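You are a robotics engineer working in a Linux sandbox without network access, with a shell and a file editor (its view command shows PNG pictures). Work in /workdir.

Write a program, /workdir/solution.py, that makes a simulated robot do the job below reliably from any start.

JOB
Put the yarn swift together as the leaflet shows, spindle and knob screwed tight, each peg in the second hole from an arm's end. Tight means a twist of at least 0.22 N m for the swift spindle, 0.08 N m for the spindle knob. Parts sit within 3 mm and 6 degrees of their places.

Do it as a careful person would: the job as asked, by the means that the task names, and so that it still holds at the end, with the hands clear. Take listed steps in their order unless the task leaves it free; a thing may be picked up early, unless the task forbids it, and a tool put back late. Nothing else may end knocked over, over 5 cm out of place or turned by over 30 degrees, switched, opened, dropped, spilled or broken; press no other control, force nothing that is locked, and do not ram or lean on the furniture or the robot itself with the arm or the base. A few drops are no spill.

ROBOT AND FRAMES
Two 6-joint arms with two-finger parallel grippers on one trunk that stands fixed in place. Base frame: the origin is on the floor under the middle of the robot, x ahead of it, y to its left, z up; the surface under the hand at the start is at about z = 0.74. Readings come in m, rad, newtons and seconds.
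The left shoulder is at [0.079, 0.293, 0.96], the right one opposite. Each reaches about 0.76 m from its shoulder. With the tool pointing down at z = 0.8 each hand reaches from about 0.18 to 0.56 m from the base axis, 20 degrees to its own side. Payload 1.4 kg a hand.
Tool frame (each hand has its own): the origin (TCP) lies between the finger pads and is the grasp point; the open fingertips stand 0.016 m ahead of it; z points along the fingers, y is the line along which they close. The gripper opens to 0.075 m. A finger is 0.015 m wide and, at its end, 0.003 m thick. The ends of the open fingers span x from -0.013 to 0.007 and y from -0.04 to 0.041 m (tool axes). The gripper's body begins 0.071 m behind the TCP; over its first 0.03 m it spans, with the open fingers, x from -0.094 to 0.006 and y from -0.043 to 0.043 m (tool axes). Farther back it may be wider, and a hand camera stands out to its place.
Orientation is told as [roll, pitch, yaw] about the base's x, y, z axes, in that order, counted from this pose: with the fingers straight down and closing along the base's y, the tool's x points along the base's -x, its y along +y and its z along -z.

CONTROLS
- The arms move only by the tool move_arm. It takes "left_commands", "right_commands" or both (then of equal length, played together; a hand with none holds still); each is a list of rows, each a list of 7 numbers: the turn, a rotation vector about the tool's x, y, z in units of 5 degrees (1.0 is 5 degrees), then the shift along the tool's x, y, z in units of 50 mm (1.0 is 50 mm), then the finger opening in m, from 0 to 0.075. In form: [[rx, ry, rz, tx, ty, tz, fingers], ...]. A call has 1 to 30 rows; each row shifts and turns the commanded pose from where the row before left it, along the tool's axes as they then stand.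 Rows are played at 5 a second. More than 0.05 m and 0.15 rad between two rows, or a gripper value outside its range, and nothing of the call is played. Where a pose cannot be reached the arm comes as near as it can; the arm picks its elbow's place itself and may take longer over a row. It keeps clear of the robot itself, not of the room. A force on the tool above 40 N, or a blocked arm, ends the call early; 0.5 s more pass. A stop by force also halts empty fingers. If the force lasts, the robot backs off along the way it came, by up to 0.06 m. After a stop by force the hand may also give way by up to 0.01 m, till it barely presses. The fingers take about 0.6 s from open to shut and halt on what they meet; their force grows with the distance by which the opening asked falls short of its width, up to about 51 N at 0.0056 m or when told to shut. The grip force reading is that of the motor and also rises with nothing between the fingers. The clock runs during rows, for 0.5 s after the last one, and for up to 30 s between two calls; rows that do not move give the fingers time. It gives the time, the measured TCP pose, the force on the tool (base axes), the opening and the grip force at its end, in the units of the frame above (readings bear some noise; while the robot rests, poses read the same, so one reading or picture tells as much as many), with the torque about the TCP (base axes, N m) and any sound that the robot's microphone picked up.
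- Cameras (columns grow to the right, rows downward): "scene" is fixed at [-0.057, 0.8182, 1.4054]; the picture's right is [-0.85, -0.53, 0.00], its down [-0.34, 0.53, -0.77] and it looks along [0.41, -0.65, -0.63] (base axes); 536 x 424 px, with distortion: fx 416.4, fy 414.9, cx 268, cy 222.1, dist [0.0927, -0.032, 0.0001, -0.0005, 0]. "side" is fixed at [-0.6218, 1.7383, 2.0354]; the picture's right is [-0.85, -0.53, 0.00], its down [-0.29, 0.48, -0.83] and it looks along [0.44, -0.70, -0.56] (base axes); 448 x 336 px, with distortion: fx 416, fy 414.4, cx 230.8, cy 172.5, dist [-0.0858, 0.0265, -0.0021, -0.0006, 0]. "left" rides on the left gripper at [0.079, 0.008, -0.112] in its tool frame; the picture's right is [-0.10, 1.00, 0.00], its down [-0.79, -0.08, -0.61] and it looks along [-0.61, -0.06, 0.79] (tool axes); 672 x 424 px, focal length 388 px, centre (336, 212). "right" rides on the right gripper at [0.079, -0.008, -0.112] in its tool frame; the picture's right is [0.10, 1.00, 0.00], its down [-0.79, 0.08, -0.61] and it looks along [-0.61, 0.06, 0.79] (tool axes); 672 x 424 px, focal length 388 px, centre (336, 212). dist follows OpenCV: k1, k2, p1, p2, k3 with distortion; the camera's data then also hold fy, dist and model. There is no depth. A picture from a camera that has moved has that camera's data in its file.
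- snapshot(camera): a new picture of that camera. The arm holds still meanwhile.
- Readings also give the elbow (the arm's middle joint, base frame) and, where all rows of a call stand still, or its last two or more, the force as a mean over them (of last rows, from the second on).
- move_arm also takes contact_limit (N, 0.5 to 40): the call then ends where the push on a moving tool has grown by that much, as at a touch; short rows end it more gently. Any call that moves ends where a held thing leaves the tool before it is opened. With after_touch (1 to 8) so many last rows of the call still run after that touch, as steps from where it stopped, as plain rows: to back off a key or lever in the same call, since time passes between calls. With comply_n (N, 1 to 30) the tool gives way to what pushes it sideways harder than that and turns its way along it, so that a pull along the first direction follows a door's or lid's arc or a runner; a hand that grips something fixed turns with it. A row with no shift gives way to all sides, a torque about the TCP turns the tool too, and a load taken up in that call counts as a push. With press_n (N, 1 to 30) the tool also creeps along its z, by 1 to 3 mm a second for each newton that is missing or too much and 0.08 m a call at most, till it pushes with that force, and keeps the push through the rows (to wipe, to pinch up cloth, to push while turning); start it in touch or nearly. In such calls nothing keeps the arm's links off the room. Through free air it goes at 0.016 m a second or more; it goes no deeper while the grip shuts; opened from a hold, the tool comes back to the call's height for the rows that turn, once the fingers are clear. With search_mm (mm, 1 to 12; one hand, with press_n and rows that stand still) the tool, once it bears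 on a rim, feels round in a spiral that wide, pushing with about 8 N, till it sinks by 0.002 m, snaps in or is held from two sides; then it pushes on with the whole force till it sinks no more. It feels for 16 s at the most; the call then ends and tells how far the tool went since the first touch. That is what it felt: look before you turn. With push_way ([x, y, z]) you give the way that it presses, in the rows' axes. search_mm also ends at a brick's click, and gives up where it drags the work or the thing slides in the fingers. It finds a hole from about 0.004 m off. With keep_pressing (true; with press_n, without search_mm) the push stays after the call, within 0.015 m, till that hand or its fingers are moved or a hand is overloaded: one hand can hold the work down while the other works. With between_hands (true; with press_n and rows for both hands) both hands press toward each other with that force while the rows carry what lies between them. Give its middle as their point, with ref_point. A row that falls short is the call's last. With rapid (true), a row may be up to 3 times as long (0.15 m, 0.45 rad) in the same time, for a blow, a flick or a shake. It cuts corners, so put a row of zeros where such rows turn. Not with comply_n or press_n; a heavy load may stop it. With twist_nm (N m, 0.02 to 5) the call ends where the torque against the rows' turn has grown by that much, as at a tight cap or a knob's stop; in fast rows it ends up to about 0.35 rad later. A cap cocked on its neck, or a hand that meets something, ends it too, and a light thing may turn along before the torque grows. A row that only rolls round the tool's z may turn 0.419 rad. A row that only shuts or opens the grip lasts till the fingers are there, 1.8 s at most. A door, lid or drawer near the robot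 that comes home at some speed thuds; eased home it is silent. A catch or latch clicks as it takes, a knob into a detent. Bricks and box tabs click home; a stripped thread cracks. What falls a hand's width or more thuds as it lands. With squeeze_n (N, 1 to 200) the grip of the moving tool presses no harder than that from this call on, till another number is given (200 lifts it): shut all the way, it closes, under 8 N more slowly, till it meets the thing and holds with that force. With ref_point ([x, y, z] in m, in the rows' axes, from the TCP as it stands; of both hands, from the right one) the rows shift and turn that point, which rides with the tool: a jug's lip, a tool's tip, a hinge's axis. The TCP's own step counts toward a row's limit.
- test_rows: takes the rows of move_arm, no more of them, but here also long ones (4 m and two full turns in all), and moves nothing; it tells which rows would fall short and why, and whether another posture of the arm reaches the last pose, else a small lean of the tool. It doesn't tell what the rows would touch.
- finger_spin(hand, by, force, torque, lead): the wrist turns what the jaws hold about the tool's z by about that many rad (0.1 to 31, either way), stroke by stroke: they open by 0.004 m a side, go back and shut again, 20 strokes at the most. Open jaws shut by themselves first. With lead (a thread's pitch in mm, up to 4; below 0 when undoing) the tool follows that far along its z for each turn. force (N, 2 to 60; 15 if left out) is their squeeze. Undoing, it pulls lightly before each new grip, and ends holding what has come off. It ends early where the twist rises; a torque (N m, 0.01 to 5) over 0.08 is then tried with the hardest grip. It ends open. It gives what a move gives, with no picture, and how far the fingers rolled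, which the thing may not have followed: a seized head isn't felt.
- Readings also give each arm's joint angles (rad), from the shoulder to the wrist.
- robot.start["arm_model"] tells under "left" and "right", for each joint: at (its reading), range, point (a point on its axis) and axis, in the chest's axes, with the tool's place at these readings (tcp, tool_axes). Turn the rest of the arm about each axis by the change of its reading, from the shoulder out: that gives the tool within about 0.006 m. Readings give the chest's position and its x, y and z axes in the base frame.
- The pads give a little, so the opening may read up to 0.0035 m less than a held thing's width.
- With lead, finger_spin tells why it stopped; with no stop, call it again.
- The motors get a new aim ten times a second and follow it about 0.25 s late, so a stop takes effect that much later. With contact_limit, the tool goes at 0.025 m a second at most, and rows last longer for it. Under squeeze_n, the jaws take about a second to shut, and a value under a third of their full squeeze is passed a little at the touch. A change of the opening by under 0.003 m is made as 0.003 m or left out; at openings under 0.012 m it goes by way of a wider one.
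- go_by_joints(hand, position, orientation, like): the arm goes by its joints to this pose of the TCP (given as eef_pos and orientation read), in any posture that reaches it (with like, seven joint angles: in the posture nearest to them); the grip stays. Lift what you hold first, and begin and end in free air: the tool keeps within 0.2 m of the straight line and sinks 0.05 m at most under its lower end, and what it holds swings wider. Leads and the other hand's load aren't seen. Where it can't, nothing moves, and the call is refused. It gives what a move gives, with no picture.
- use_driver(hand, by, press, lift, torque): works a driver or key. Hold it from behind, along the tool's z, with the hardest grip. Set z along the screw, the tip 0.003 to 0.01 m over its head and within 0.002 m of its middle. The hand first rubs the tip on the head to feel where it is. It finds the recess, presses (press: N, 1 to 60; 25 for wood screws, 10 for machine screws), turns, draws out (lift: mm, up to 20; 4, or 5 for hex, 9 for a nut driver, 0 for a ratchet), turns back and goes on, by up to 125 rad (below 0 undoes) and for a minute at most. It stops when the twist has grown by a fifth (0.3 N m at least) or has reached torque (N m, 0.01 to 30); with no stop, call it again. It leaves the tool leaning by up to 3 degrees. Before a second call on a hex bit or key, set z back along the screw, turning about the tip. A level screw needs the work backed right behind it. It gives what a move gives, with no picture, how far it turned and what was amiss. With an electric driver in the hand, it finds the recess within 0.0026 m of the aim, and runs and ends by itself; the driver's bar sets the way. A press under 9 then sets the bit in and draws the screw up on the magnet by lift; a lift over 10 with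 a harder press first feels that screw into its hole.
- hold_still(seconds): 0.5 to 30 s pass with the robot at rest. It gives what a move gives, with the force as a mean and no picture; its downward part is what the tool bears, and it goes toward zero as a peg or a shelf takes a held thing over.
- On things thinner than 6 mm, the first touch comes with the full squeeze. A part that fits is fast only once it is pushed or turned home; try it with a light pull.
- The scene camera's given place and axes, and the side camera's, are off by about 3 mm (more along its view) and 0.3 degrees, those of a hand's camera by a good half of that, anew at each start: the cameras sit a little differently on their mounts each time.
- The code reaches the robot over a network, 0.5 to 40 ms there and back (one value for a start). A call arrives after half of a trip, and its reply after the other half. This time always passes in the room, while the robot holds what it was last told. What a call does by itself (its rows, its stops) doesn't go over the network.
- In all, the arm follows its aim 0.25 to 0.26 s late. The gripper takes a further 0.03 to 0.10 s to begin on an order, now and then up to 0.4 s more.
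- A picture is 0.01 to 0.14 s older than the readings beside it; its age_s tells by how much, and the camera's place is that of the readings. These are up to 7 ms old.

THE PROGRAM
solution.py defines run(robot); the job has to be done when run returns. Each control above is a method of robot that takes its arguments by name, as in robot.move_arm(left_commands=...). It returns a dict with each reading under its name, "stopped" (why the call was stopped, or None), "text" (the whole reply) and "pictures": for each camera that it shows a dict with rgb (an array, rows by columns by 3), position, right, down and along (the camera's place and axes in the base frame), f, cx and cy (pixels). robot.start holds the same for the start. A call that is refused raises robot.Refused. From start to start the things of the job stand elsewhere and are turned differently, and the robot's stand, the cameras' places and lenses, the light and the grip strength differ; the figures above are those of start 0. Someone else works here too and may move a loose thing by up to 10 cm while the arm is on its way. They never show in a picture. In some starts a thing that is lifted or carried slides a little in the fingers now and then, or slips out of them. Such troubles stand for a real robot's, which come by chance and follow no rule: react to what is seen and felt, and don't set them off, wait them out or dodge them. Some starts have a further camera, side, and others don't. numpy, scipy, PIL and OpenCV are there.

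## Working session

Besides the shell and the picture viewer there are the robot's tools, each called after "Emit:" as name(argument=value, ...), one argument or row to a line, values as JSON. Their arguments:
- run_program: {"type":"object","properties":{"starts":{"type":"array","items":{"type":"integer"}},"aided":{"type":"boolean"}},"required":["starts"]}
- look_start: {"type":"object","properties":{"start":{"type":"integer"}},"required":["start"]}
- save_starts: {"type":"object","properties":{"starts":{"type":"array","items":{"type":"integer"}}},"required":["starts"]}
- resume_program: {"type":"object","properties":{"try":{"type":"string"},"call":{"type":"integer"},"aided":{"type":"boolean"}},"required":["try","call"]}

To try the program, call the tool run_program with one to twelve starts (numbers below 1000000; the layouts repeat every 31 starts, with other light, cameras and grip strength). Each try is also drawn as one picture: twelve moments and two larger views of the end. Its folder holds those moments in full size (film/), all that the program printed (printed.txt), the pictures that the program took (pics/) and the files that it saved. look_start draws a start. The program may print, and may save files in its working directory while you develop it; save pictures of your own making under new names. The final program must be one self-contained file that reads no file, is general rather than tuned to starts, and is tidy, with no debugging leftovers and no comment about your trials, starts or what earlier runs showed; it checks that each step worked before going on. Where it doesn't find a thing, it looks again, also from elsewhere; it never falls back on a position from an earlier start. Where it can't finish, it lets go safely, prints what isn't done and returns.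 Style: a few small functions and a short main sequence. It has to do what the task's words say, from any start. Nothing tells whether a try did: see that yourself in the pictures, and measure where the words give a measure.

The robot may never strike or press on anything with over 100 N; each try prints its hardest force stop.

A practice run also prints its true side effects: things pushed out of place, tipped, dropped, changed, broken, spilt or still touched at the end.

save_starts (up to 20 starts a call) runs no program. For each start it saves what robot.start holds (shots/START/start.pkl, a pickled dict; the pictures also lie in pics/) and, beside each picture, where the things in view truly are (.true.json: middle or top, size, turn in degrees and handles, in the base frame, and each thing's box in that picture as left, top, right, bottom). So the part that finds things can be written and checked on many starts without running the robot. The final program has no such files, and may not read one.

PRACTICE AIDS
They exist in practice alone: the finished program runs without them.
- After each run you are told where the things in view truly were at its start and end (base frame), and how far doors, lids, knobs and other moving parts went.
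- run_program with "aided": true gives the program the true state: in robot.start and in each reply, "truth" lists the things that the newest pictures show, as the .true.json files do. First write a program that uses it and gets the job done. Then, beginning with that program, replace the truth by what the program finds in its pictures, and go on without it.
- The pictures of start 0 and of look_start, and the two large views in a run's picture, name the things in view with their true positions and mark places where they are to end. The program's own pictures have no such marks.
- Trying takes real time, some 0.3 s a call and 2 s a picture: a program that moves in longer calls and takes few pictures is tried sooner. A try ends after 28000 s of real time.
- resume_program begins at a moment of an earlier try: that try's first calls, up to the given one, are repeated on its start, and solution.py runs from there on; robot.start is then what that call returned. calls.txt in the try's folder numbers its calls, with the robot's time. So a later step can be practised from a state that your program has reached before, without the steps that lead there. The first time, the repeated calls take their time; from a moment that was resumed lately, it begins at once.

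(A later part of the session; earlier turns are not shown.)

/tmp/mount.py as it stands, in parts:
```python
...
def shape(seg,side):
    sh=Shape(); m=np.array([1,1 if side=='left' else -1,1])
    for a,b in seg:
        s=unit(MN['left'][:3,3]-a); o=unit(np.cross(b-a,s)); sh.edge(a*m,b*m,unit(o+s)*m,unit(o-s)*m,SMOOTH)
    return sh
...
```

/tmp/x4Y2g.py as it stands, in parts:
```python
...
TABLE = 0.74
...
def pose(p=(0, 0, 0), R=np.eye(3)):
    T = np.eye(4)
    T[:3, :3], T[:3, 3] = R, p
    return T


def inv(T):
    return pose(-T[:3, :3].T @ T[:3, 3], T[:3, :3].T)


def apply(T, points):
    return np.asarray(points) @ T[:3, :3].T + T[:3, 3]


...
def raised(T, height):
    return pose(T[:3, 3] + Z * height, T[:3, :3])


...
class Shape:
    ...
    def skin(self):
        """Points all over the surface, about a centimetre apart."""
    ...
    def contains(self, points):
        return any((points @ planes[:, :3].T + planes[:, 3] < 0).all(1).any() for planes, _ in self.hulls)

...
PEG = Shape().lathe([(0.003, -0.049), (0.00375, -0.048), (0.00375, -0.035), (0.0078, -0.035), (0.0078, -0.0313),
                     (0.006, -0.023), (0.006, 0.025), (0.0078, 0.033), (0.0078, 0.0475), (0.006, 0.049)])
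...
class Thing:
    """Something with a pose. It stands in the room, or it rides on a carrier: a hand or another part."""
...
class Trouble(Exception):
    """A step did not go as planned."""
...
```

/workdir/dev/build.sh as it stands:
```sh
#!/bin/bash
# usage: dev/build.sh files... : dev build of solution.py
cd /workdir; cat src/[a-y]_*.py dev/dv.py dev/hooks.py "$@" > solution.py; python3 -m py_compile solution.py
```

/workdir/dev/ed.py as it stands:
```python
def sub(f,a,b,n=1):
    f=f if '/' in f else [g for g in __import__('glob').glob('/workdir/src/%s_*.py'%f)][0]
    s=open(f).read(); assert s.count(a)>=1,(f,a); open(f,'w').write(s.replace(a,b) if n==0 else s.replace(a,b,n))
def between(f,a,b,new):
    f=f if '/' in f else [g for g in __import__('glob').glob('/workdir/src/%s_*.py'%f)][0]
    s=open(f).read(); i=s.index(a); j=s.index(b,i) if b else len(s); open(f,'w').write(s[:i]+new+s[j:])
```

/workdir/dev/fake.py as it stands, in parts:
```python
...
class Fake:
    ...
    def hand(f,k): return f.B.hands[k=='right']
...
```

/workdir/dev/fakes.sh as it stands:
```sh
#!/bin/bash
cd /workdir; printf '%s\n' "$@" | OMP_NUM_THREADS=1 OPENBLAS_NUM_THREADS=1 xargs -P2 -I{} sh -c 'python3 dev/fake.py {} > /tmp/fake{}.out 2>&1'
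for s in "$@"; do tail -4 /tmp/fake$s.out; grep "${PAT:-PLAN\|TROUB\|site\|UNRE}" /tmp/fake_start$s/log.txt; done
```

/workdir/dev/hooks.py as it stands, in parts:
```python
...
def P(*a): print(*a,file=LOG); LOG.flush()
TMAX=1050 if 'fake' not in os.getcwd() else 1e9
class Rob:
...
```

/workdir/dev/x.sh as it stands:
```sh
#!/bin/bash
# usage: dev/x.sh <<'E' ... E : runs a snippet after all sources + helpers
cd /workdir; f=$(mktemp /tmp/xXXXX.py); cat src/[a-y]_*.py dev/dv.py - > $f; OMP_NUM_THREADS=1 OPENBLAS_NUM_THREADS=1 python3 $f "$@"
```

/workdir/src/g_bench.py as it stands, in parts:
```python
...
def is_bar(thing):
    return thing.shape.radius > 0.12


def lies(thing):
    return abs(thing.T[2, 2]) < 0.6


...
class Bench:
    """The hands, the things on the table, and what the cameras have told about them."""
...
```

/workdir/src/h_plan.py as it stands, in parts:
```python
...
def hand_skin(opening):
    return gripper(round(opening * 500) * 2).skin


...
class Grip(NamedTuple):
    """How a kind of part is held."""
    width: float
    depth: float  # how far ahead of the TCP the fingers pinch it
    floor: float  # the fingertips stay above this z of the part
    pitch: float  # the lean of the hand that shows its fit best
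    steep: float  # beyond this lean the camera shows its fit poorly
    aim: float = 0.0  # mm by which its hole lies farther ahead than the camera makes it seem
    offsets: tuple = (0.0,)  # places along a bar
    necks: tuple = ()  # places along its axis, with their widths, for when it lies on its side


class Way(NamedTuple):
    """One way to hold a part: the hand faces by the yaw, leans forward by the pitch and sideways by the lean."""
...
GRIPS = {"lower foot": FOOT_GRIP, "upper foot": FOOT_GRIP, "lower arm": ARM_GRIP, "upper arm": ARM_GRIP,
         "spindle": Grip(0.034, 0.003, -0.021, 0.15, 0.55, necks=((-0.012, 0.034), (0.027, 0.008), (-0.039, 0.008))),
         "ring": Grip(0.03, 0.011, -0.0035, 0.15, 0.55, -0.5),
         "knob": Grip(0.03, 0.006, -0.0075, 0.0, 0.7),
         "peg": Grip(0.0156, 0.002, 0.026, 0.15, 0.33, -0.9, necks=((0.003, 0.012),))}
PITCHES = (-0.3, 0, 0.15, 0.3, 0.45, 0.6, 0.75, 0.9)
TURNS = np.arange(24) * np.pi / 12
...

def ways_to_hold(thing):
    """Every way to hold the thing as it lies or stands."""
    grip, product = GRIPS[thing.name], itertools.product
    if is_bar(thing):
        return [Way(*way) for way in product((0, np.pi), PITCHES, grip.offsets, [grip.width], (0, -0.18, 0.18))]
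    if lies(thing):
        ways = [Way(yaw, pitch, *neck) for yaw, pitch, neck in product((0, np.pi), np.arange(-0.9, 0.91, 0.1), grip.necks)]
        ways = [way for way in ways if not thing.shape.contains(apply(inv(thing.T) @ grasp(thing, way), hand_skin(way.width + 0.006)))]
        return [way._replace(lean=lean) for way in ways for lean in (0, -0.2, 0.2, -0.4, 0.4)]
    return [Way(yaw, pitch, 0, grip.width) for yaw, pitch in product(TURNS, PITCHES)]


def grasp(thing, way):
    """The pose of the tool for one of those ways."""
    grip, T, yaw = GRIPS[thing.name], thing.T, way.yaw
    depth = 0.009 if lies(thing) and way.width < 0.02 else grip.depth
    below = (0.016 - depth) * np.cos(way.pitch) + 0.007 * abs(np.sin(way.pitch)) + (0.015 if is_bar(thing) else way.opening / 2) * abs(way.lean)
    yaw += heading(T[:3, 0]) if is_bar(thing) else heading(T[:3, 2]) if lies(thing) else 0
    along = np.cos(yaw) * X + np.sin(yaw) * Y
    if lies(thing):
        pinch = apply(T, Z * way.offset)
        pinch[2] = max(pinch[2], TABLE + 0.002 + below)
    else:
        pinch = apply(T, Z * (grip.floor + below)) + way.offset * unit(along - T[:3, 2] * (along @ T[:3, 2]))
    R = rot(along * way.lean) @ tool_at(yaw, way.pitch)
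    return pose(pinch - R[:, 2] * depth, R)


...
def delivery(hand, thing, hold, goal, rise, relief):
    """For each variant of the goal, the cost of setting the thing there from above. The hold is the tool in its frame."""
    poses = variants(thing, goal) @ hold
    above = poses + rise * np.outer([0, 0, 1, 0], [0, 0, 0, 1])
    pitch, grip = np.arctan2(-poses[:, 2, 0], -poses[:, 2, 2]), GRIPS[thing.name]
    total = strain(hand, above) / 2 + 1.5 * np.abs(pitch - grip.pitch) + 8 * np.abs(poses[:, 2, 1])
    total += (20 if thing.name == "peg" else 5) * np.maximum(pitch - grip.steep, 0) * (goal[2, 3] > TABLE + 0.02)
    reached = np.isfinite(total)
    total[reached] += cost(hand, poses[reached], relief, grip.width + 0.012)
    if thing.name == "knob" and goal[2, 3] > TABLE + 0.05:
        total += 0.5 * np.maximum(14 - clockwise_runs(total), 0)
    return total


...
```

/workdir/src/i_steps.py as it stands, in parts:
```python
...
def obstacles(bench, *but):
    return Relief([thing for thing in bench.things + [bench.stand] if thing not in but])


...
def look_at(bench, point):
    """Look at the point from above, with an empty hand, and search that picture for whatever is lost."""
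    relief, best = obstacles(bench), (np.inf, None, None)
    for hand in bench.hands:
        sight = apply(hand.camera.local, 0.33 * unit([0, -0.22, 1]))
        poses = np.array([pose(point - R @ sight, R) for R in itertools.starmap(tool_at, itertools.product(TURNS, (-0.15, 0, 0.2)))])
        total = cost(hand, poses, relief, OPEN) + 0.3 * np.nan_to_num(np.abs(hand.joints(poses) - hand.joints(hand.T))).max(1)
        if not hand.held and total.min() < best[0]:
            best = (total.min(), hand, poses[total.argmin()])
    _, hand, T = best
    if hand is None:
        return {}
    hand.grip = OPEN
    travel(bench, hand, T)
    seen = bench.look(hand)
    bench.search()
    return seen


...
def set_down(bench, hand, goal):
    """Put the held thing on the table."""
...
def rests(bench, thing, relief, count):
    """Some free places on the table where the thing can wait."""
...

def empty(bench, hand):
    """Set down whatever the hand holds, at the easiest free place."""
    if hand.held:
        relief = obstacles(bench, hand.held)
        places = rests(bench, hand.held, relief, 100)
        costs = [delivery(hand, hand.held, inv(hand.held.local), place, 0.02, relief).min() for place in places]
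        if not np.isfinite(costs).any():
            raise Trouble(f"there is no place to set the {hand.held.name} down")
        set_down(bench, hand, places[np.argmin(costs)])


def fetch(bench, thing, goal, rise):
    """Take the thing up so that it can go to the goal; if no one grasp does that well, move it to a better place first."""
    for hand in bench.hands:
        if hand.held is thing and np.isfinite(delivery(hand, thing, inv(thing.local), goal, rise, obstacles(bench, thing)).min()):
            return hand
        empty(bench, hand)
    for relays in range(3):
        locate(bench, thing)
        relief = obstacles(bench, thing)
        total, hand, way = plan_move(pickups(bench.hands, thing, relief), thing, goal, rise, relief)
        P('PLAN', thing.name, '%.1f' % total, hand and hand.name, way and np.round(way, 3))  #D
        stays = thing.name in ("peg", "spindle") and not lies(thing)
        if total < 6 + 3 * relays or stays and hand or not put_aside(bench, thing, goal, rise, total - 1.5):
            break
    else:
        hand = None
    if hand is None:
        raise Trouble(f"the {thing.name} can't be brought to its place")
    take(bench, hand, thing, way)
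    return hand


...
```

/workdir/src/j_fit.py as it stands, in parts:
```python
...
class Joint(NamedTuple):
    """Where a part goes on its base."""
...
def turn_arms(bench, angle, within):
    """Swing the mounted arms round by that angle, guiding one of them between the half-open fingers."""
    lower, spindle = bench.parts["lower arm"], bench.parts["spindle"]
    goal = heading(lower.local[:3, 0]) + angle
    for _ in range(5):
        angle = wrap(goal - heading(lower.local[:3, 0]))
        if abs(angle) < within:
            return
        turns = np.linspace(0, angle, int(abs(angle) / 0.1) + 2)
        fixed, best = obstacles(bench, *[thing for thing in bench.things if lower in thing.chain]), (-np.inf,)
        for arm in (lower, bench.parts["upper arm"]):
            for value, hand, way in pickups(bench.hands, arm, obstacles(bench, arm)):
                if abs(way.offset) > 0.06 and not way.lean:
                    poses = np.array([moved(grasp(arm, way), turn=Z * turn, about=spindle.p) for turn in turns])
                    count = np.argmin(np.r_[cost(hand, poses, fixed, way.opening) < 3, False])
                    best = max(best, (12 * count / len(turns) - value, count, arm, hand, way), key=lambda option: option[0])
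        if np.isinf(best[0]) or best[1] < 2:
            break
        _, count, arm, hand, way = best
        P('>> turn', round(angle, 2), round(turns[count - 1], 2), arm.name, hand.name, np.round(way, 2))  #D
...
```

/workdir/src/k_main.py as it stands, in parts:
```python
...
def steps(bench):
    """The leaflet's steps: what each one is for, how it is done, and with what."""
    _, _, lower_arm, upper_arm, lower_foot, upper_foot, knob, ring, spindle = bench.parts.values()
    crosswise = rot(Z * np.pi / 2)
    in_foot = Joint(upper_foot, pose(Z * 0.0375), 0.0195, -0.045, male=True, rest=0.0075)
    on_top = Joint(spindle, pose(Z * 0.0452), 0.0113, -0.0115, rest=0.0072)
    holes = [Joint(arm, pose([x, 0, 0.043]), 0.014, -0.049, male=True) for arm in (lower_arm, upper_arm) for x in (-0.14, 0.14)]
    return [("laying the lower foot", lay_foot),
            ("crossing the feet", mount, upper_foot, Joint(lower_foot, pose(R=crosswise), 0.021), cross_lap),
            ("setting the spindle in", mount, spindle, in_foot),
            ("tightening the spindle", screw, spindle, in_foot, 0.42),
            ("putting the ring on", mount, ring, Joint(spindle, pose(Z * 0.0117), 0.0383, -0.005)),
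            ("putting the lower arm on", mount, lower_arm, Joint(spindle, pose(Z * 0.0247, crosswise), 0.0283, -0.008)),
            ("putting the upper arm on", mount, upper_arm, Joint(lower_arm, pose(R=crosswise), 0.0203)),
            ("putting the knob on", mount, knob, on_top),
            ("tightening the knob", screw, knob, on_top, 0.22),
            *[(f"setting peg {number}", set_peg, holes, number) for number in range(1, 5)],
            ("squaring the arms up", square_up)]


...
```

```bash
cd /workdir && PYTHONPATH=dev python3 - <<'E'
from ed import *
between('h','def ways_to_hold','def grasp','''def ways_to_hold(thing):
    """Every way to hold the thing as it lies or stands."""
    grip, product = GRIPS[thing.name], itertools.product

    def clear(way):
        return not thing.shape.contains(apply(inv(thing.T) @ grasp(thing, way), hand_skin(way.width + 0.006)))

    if is_bar(thing):
        return [Way(*way) for way in product((0, np.pi), PITCHES, grip.offsets, [grip.width], (0, -0.18, 0.18))]
    if lies(thing):
        ways = [Way(yaw, pitch, *neck) for yaw, pitch, neck in product((0, np.pi), np.arange(-0.9, 0.91, 0.1), grip.necks)]
        return [way._replace(lean=lean) for way in filter(clear, ways) for lean in (0, -0.2, 0.2, -0.4, 0.4)]
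    ways = [Way(0, pitch, 0, grip.width) for pitch in PITCHES]
    if thing.name == "peg":
        ways += filter(clear, [Way(0, pitch, *grip.necks[0]) for pitch in PITCHES[-3:]])
    return [way._replace(yaw=yaw) for way in ways for yaw in TURNS]


''')
sub('h','depth = 0.009 if lies(thing) and way.width < 0.02 else grip.depth','depth = 0.009 if way.width < grip.width else grip.depth')
sub('h','''    if lies(thing):
        pinch = apply(T, Z * way.offset)''','''    if lies(thing) or way.width < grip.width:
        pinch = apply(T, Z * way.offset)''')
sub('h','''    total += (20 if thing.name == "peg" else 5) * np.maximum(pitch - grip.steep, 0) * (goal[2, 3] > TABLE + 0.02)
''','''    if goal[2, 3] > TABLE + 0.02:
        tip = apply(inv(hold @ hand.camera.local), Z * thing.shape.skin[:, 2].min())
        total += 5 * np.maximum(pitch - grip.steep, 0) + 50 * max(tip[1] / tip[2] - 0.44, 0) * (not is_bar(thing))
''')
sub('h','Grip(0.0156, 0.002, 0.026, 0.15, 0.33, -0.9,','Grip(0.0156, 0.002, 0.026, 0.15, 0.55, -0.9,')
sub('h','necks: tuple = ()  # places along its axis, with their widths, for when it lies on its side','necks: tuple = ()  # other places along its axis, with their widths')
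between('i','def empty','def fetch','''def empty(bench, hand):
    """Set down whatever the hand holds, at the easiest free place; from a little higher if the fingers would meet the table."""
    thing = hand.held
    if thing is None:
        return
    relief = obstacles(bench, thing)
    places = rests(bench, thing, relief, 100)
    for rise in (0, 0.005, 0.01):
        costs = [delivery(hand, thing, inv(thing.local), raised(place, rise), 0.02, relief).min() for place in places]
        if np.isfinite(costs).any():
            return set_down(bench, hand, raised(places[np.argmin(costs)], rise))
    raise Trouble(f"there is no place to set the {thing.name} down")


''')
E
dev/build.sh; dev/x.sh <<'E'
import pickle
st=pickle.load(open('/workdir/shots/0/start.pkl','rb'))
class R: start=st
B=Bench(R())
peg=Thing('peg',PEG,pose((.4,0,.8)))
for w in ways_to_hold(peg):
    if w.yaw==0:
        hold=inv(peg.T)@grasp(peg,w); tip=apply(inv(hold@B.hands[0].camera.local),-Z*.049); print(np.round(w,3),round(tip[1]/tip[2],3), round(212+388*tip[1]/tip[2]))
E
PAT='PLAN peg\|TROUB\|UNRE\|>> peg' dev/fakes.sh 19 7
```

```text
[ 0.   -0.3   0.    0.02  0.  ] -0.178 143
[0.   0.   0.   0.02 0.  ] -0.298 96
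[0.   0.15 0.   0.02 0.  ] -0.362 71
[0.   0.3  0.   0.02 0.  ] -0.428 46
[0.   0.45 0.   0.02 0.  ] -0.494 20
[0.   0.6  0.   0.02 0.  ] -0.561 -6
[0.   0.75 0.   0.02 0.  ] -0.627 -31
[0.   0.9  0.   0.02 0.  ] -0.688 -55
[0.   0.6  0.   0.01 0.  ] -0.383 63
[0.   0.75 0.   0.01 0.  ] -0.413 52
[0.   0.9  0.   0.01 0.  ] -0.44 41
The yarn swift is together.
19 robot 655 s, cpu 36 s
>> peg 1.0 0
PLAN peg 1.1 right [0.   0.45 0.   0.02 0.  ]
>> peg left off [-0.  0.  0.] tilt [0. 0.]  
>> peg 1.4 0
PLAN peg 1.4 right [0.   0.6  0.   0.01 0.  ]
>> peg left off [ 0. -0.  0.] tilt [0. 0.]  
>> peg 3.4 0
PLAN peg 3.4 right [0.   0.9  0.   0.01 0.  ]
>> peg left off [-0. -0.  0.] tilt [0. 0.]  
>> peg 3.8 3.141592653589793
PLAN peg 1.5 right [0.26 0.6  0.   0.01 0.  ]
>> peg left off [0. 0. 0.] tilt [0. 0.]  
The yarn swift is together.
7 robot 611 s, cpu 29 s
>> peg 0.7 0
PLAN peg 0.7 right [5.5  0.3  0.   0.02 0.  ]
>> peg left off [0. 0. 0.] tilt [0. 0.]  
>> peg 0.7 0
PLAN peg 0.7 right [0.   0.3  0.   0.02 0.  ]
>> peg left off [-0. -0.  0.] tilt [0. 0.]  
>> peg 2.9 0
PLAN peg 2.9 right [0.79 0.75 0.   0.01 0.  ]
>> peg left off [ 0. -0.  0.] tilt [0. 0.]  
>> peg 3.8 0
PLAN peg 3.8 right [1.31 0.9  0.   0.01 0.  ]
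>> peg left off [-0. -0.  0.] tilt [0. 0.]  
```

```bash
cd /workdir && PYTHONPATH=dev python3 - <<'E'
from ed import *
sub('h','50 * max(tip[1] / tip[2] - 0.44, 0)','50 * max(-tip[1] / tip[2] - 0.44, 0)')
E
dev/build.sh; PAT='TROUB\|UNRE' dev/fakes.sh $(seq 0 30) 2>&1 | paste - - | cut -c1-150; for s in $(seq 0 30); do echo -n "$s: "; grep 'PLAN peg' /tmp/fake_start$s/log.txt | awk '{printf "%s %s p%s w%s | ", $3, substr($4,1,1), $6, $8}'; grep -c '>> turn ' /tmp/fake_start$s/log.txt; done
```

```text
The yarn swift is together.	0 robot 585 s, cpu 31 s
The yarn swift is together.	1 robot 632 s, cpu 43 s
The yarn swift is together.	2 robot 618 s, cpu 30 s
the upper arm can't be brought to its place; trying again	the upper arm can't be brought to its place; trying again
Not done: putting the upper arm on, putting the knob on, tightening the knob, setting peg 1, setting peg 2, setting peg 3, setting peg 4, squaring the
TROUBLE mount the upper arm can't be brought to its place	TROUBLE mount the upper arm can't be brought to its place
TROUBLE mount the upper arm can't be brought to its place	TROUBLE mount the upper arm can't be brought to its place
TROUBLE mount the upper arm can't be brought to its place	TROUBLE mount the upper arm can't be brought to its place
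TROUBLE mount the upper arm can't be brought to its place	The yarn swift is together.
4 robot 605 s, cpu 30 s	The yarn swift is together.
5 robot 568 s, cpu 24 s	The yarn swift is together.
6 robot 625 s, cpu 41 s	The yarn swift is together.
7 robot 611 s, cpu 39 s	The yarn swift is together.
8 robot 600 s, cpu 43 s	The yarn swift is together.
9 robot 594 s, cpu 33 s	The yarn swift is together.
10 robot 623 s, cpu 26 s	The yarn swift is together.
11 robot 627 s, cpu 36 s	The yarn swift is together.
12 robot 648 s, cpu 52 s	The yarn swift is together.
13 robot 632 s, cpu 35 s	The yarn swift is together.
14 robot 679 s, cpu 49 s	The yarn swift is together.
15 robot 578 s, cpu 21 s	The yarn swift is together.
16 robot 649 s, cpu 47 s	the upper arm can't be brought to its place; trying again
the upper arm can't be brought to its place; trying again	Not done: putting the upper arm on, putting the knob on, tightening the knob, setting peg 1,
17 robot 245 s, cpu 12 s	TROUBLE mount the upper arm can't be brought to its place
TROUBLE mount the upper arm can't be brought to its place	TROUBLE mount the upper arm can't be brought to its place
TROUBLE mount the upper arm can't be brought to its place	TROUBLE mount the upper arm can't be brought to its place
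TROUBLE mount the upper arm can't be brought to its place	TROUBLE mount the upper arm can't be brought to its place
The yarn swift is together.	18 robot 595 s, cpu 27 s
The yarn swift is together.	19 robot 654 s, cpu 43 s
The yarn swift is together.	20 robot 601 s, cpu 48 s
The yarn swift is together.	21 robot 579 s, cpu 21 s
The yarn swift is together.	22 robot 580 s, cpu 24 s
The yarn swift is together.	23 robot 596 s, cpu 23 s
The yarn swift is together.	24 robot 616 s, cpu 33 s
The yarn swift is together.	25 robot 686 s, cpu 56 s
The yarn swift is together.	26 robot 550 s, cpu 23 s
the upper arm can't be brought to its place; trying again	the upper arm can't be brought to its place; trying again
Not done: putting the upper arm on, putting the knob on, tightening the knob, setting peg 1, setting peg 2, setting peg 3, setting peg 4, squaring the
TROUBLE mount the upper arm can't be brought to its place	TROUBLE mount the upper arm can't be brought to its place
TROUBLE mount the upper arm can't be brought to its place	TROUBLE mount the upper arm can't be brought to its place
TROUBLE mount the upper arm can't be brought to its place	TROUBLE mount the upper arm can't be brought to its place
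TROUBLE mount the upper arm can't be brought to its place	The yarn swift is together.
28 robot 592 s, cpu 29 s	The yarn swift is together.
29 robot 634 s, cpu 43 s	The yarn swift is together.
30 robot 633 s, cpu 39 s	
0: 0.8 l p0.3 w0.02 | 1.2 r p0.3 w0.02 | 1.5 r p0.6 w0.01 | 1.5 l p0.6 w0.01 | 1
1: 0.8 r p0.3 w0.02 | 0.8 r p0.3 w0.02 | 3.0 r p0.75 w0.01 | 3.5 r p0.9 w0.01 | 1
2: 0.9 r p0.3 w0.02 | 1.5 l p0.6 w0.01 | 1.4 r p0.6 w0.01 | 1.7 l p0.6 w0.01 | 1
3: 0
4: 0.8 r p0.3 w0.02 | 0.8 r p0.3 w0.02 | 3.5 r p0.9 w0.01 | 3.9 r p0.9 w0.01 | 1
5: 0.8 l p0.3 w0.02 | 1.2 l p0.3 w0.02 | 1.4 l p0.6 w0.01 | 1.6 l p0.6 w0.01 | 1
6: 0.8 r p0.15 w0.02 | 0.8 r p0.3 w0.02 | 1.8 r p0.6 w0.01 | 3.5 r p0.9 w0.01 | 1
7: 0.7 r p0.3 w0.02 | 0.7 r p0.3 w0.02 | 2.9 r p0.75 w0.01 | 3.8 r p0.9 w0.01 | 1
8: 0.6 r p0.15 w0.02 | 0.8 r p0.3 w0.02 | 1.9 r p0.6 w0.01 | 3.7 r p0.9 w0.01 | 1
9: 1.3 l p0.6 w0.01 | 1.4 l p0.6 w0.01 | 1.5 l p0.6 w0.01 | 2.3 l p0.6 w0.01 | 1
10: 0.7 r p0.15 w0.02 | 1.5 r p0.6 w0.01 | 2.5 r p0.75 w0.01 | 0.8 r p0.3 w0.02 | 2
11: 0.8 r p0.15 w0.02 | 0.7 r p0.3 w0.02 | 2.7 r p0.75 w0.01 | 3.6 r p0.9 w0.01 | 1
12: 0.7 r p0.15 w0.02 | 0.7 r p0.3 w0.02 | 2.7 r p0.75 w0.01 | 3.1 l p0.75 w0.01 | 1
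13: 1.4 r p0.6 w0.01 | 1.6 l p0.6 w0.01 | 2.4 l p0.75 w0.01 | 3.9 l p0.9 w0.01 | 1
14: 0.7 r p0.15 w0.02 | 1.6 r p0.6 w0.01 | 1.6 l p0.6 w0.01 | 2.5 l p0.75 w0.01 | 1
15: 1.3 l p0.6 w0.01 | 1.4 l p0.6 w0.01 | 1.5 l p0.6 w0.01 | 1.8 l p0.6 w0.01 | 1
16: 0.9 r p0.3 w0.02 | 0.9 r p0.3 w0.02 | 3.8 l p0.9 w0.01 | 0.9 r p0.3 w0.02 | 2
17: 0
18: 1.0 r p0.3 w0.02 | 1.5 r p0.6 w0.01 | 1.6 l p0.6 w0.01 | 2.4 l p0.6 w0.01 | 1
19: 1.3 r p0.3 w0.02 | 1.4 r p0.6 w0.01 | 3.4 r p0.9 w0.01 | 1.5 r p0.6 w0.01 | 2
20: 1.0 r p0.3 w0.02 | 0.9 r p0.3 w0.02 | 1.6 l p0.6 w0.01 | 2.5 l p0.6 w0.01 | 1
21: 0.7 r p0.15 w0.02 | 0.7 r p0.3 w0.02 | 3.0 r p0.75 w0.01 | 3.6 r p0.9 w0.01 | 1
22: 0.9 l p0.3 w0.02 | 1.3 l p0.6 w0.01 | 1.4 l p0.6 w0.01 | 1.9 l p0.6 w0.01 | 1
23: 1.3 l p0.6 w0.01 | 1.3 l p0.6 w0.01 | 1.4 r p0.6 w0.01 | 2.2 l p0.6 w0.01 | 1
24: 1.2 r p0.3 w0.02 | 1.4 r p0.6 w0.01 | 1.5 l p0.6 w0.01 | 1.7 l p0.6 w0.01 | 1
25: 1.4 r p0.3 w0.02 | 3.7 r p0.9 w0.01 | 3.7 r p0.9 w0.01 | 1.4 r p0.6 w0.01 | 2
26: 0.6 l p0.15 w0.02 | 0.6 l p0.15 w0.02 | 1.0 l p0.3 w0.02 | 1.1 l p0.3 w0.02 | 1
27: 0
28: 0.9 r p0.3 w0.02 | 0.8 r p0.3 w0.02 | 1.9 l p0.6 w0.01 | 2.9 l p0.75 w0.01 | 1
29: 0.7 r p0.15 w0.02 | 0.6 r p0.15 w0.02 | 2.5 r p0.75 w0.01 | 2.5 r p0.75 w0.01 | 1
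30: 0.8 r p0.3 w0.02 | 1.3 r p0.6 w0.01 | 2.8 r p0.75 w0.01 | 2.9 l p0.75 w0.01 | 1
```

```bash
cd /workdir && for s in 3 17 27; do grep 'PLAN\|site\|TROUB' /tmp/fake_start$s/log.txt | head -16 | cut -c1-130; echo; done; cat dev/x.sh; ls /tmp/fake_start3
```

```text
>> site 2.2 2019 [0.46 0.2 ] 30
PLAN lower foot 0.6 left [0.   0.3  0.   0.04 0.  ]
PLAN upper foot 1.9 left [3.14 0.3  0.05 0.04 0.  ]
PLAN spindle 3.0 left [ 3.14  0.7  -0.01  0.03  0.  ]
PLAN ring 1.4 left [5.76 0.45 0.   0.03 0.  ]
PLAN lower arm 1.6 left [3.14 0.3  0.03 0.03 0.  ]
PLAN upper arm inf None None
PLAN relay upper arm inf None
TROUBLE mount the upper arm can't be brought to its place
PLAN upper arm inf None None
PLAN relay upper arm inf None
TROUBLE mount the upper arm can't be brought to its place
PLAN upper arm inf None None
PLAN relay upper arm inf None
TROUBLE mount the upper arm can't be brought to its place
PLAN upper arm inf None None

>> site 0.6 868 [0.38 0.2 ] 45
PLAN lower foot 0.7 left [0.   0.15 0.   0.04 0.  ]
PLAN upper foot 1.6 left [3.14 0.3  0.05 0.04 0.  ]
PLAN spindle 2.9 left [5.76 0.3  0.   0.03 0.  ]
PLAN ring 1.3 left [0.26 0.3  0.   0.03 0.  ]
PLAN lower arm 1.4 left [3.14 0.15 0.03 0.03 0.  ]
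PLAN upper arm inf None None
PLAN relay upper arm inf None
TROUBLE mount the upper arm can't be brought to its place
PLAN upper arm inf None None
PLAN relay upper arm inf None
TROUBLE mount the upper arm can't be brought to its place
PLAN upper arm inf None None
PLAN relay upper arm inf None
TROUBLE mount the upper arm can't be brought to its place
PLAN upper arm inf None None

>> site 3.2 860 [0.38 0.18] 105
PLAN relay upper arm 1.2 ('right', array([3.14, 0.3 , 0.  , 0.03, 0.  ]), array([0.45, 0.01]))
PLAN lower foot 0.7 left [3.14 0.3  0.   0.04 0.  ]
PLAN upper foot 2.2 left [0.   0.45 0.05 0.04 0.  ]
PLAN spindle 4.3 left [ 3.14  0.7  -0.01  0.03 -0.4 ]
PLAN ring 1.1 left [5.5  0.15 0.   0.03 0.  ]
PLAN lower arm 1.3 left [0.   0.15 0.03 0.03 0.  ]
PLAN upper arm inf None None
PLAN relay upper arm inf None
TROUBLE mount the upper arm can't be brought to its place
PLAN upper arm inf None None
PLAN relay upper arm inf None
TROUBLE mount the upper arm can't be brought to its place
PLAN upper arm inf None None
PLAN relay upper arm inf None
TROUBLE mount the upper arm can't be brought to its place

#!/bin/bash
# usage: dev/x.sh <<'E' ... E : runs a snippet after all sources + helpers
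cd /workdir; f=$(mktemp /tmp/xXXXX.py); cat src/[a-y]_*.py dev/dv.py - > $f; OMP_NUM_THREADS=1 OPENBLAS_NUM_THREADS=1 python3 $f "$@"
cp_feet.pkl
cp_knob.pkl
cp_knob_on.pkl
cp_la.pkl
cp_lf.pkl
cp_peg0.pkl
cp_peg1.pkl
cp_peg2.pkl
cp_peg3.pkl
cp_ring.pkl
cp_spindle.pkl
cp_spindle_in.pkl
cp_step1.pkl
cp_step10.pkl
cp_step11.pkl
cp_step12.pkl
cp_step13.pkl
cp_step14.pkl
cp_step2.pkl
cp_step3.pkl
cp_step4.pkl
cp_step5.pkl
cp_step6.pkl
cp_step7.pkl
cp_step8.pkl
cp_step9.pkl
cp_survey.pkl
cp_trouble_81.pkl
cp_trouble_83.pkl
cp_trouble_85.pkl
cp_ua.pkl
log.txt
```

```bash
cd /workdir && PYTHONPATH=dev python3 - <<'E'
from ed import *
sub('k','Joint(spindle, pose(Z * 0.0247, crosswise), 0.0283, -0.008)','Joint(spindle, pose(Z * 0.0247), 0.0283, -0.008)')
sub('i','''    if hand is None:
        raise Trouble(f"the {thing.name} can't be brought to its place")
''','''    if hand is None:
        if bench.parts["lower arm"].carrier is bench.parts["spindle"]:
            turn_arms(bench, 0.8, 0.2)
        raise Trouble(f"the {thing.name} can't be brought to its place")
''')
sub('j','''        fixed, best = obstacles(bench, *[thing for thing in bench.things if lower in thing.chain]), (-np.inf,)
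        for arm in (lower, bench.parts["upper arm"]):
''','''        riders = [thing for thing in bench.things if lower in thing.chain]
        fixed, best = obstacles(bench, *riders), (-np.inf,)
        for arm in filter(is_bar, riders):
''')
sub('/workdir/dev/hooks.py','TMAX=1050','TMAX=1150')
E
dev/build.sh; PAT='TROUB\|UNRE' dev/fakes.sh 3 17 27 0 1 9 19 25 31 35 40 45 50 55 64 70 77 88 2>&1 | grep -v "trying again\|together" | cut -c1-150; for s in 3 17 27 0 1 9 19 25; do echo -n "$s: "; grep 'PLAN peg' /tmp/fake_start$s/log.txt | awk '{printf "%s %s p%s w%s | ", $3, substr($4,1,1), $6, $8}'; grep -c '>> turn ' /tmp/fake_start$s/log.txt; done
```

```text
3 robot 612 s, cpu 28 s
17 robot 537 s, cpu 20 s
27 robot 597 s, cpu 26 s
0 robot 574 s, cpu 28 s
1 robot 620 s, cpu 43 s
9 robot 589 s, cpu 39 s
19 robot 636 s, cpu 49 s
25 robot 665 s, cpu 58 s
31 robot 576 s, cpu 34 s
TROUBLE lay_foot moved lower foot
35 robot 599 s, cpu 34 s
TROUBLE mount moved ring
40 robot 578 s, cpu 35 s
TROUBLE mount moved spindle
45 robot 662 s, cpu 48 s
50 robot 630 s, cpu 51 s
TROUBLE mount moved spindle
55 robot 603 s, cpu 32 s
TROUBLE mount moved upper foot
64 robot 611 s, cpu 31 s
TROUBLE mount moved spindle
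70 robot 592 s, cpu 49 s
TROUBLE mount moved upper arm
TROUBLE mount moved upper arm
77 robot 562 s, cpu 24 s
TROUBLE mount moved upper foot
TROUBLE mount moved upper foot
88 robot 550 s, cpu 25 s
TROUBLE lay_foot moved lower foot
TROUBLE mount moved spindle
3: 1.4 r p0.6 w0.01 | 2.0 r p0.6 w0.01 | 4.1 l p0.9 w0.01 | 2.0 r p0.6 w0.01 | 2
17: 0.7 l p0.15 w0.02 | 0.7 l p0.3 w0.02 | 1.1 l p0.3 w0.02 | 1.7 l p0.6 w0.01 | 0
27: 0.9 r p0.3 w0.02 | 1.0 r p0.3 w0.02 | 3.0 l p0.75 w0.01 | 4.3 l p0.9 w0.01 | 0
0: 0.8 l p0.3 w0.02 | 1.2 r p0.3 w0.02 | 1.5 r p0.6 w0.01 | 1.5 l p0.6 w0.01 | 0
1: 0.8 r p0.3 w0.02 | 0.8 r p0.3 w0.02 | 3.0 r p0.75 w0.01 | 3.5 r p0.9 w0.01 | 0
9: 1.3 l p0.6 w0.01 | 1.4 l p0.6 w0.01 | 1.5 l p0.6 w0.01 | 2.3 l p0.6 w0.01 | 0
19: 1.3 r p0.3 w0.02 | 1.4 r p0.6 w0.01 | 3.4 r p0.9 w0.01 | 1.5 r p0.6 w0.01 | 1
25: 1.4 r p0.3 w0.02 | 3.7 r p0.9 w0.01 | 3.7 r p0.9 w0.01 | 1.4 r p0.6 w0.01 | 1
```

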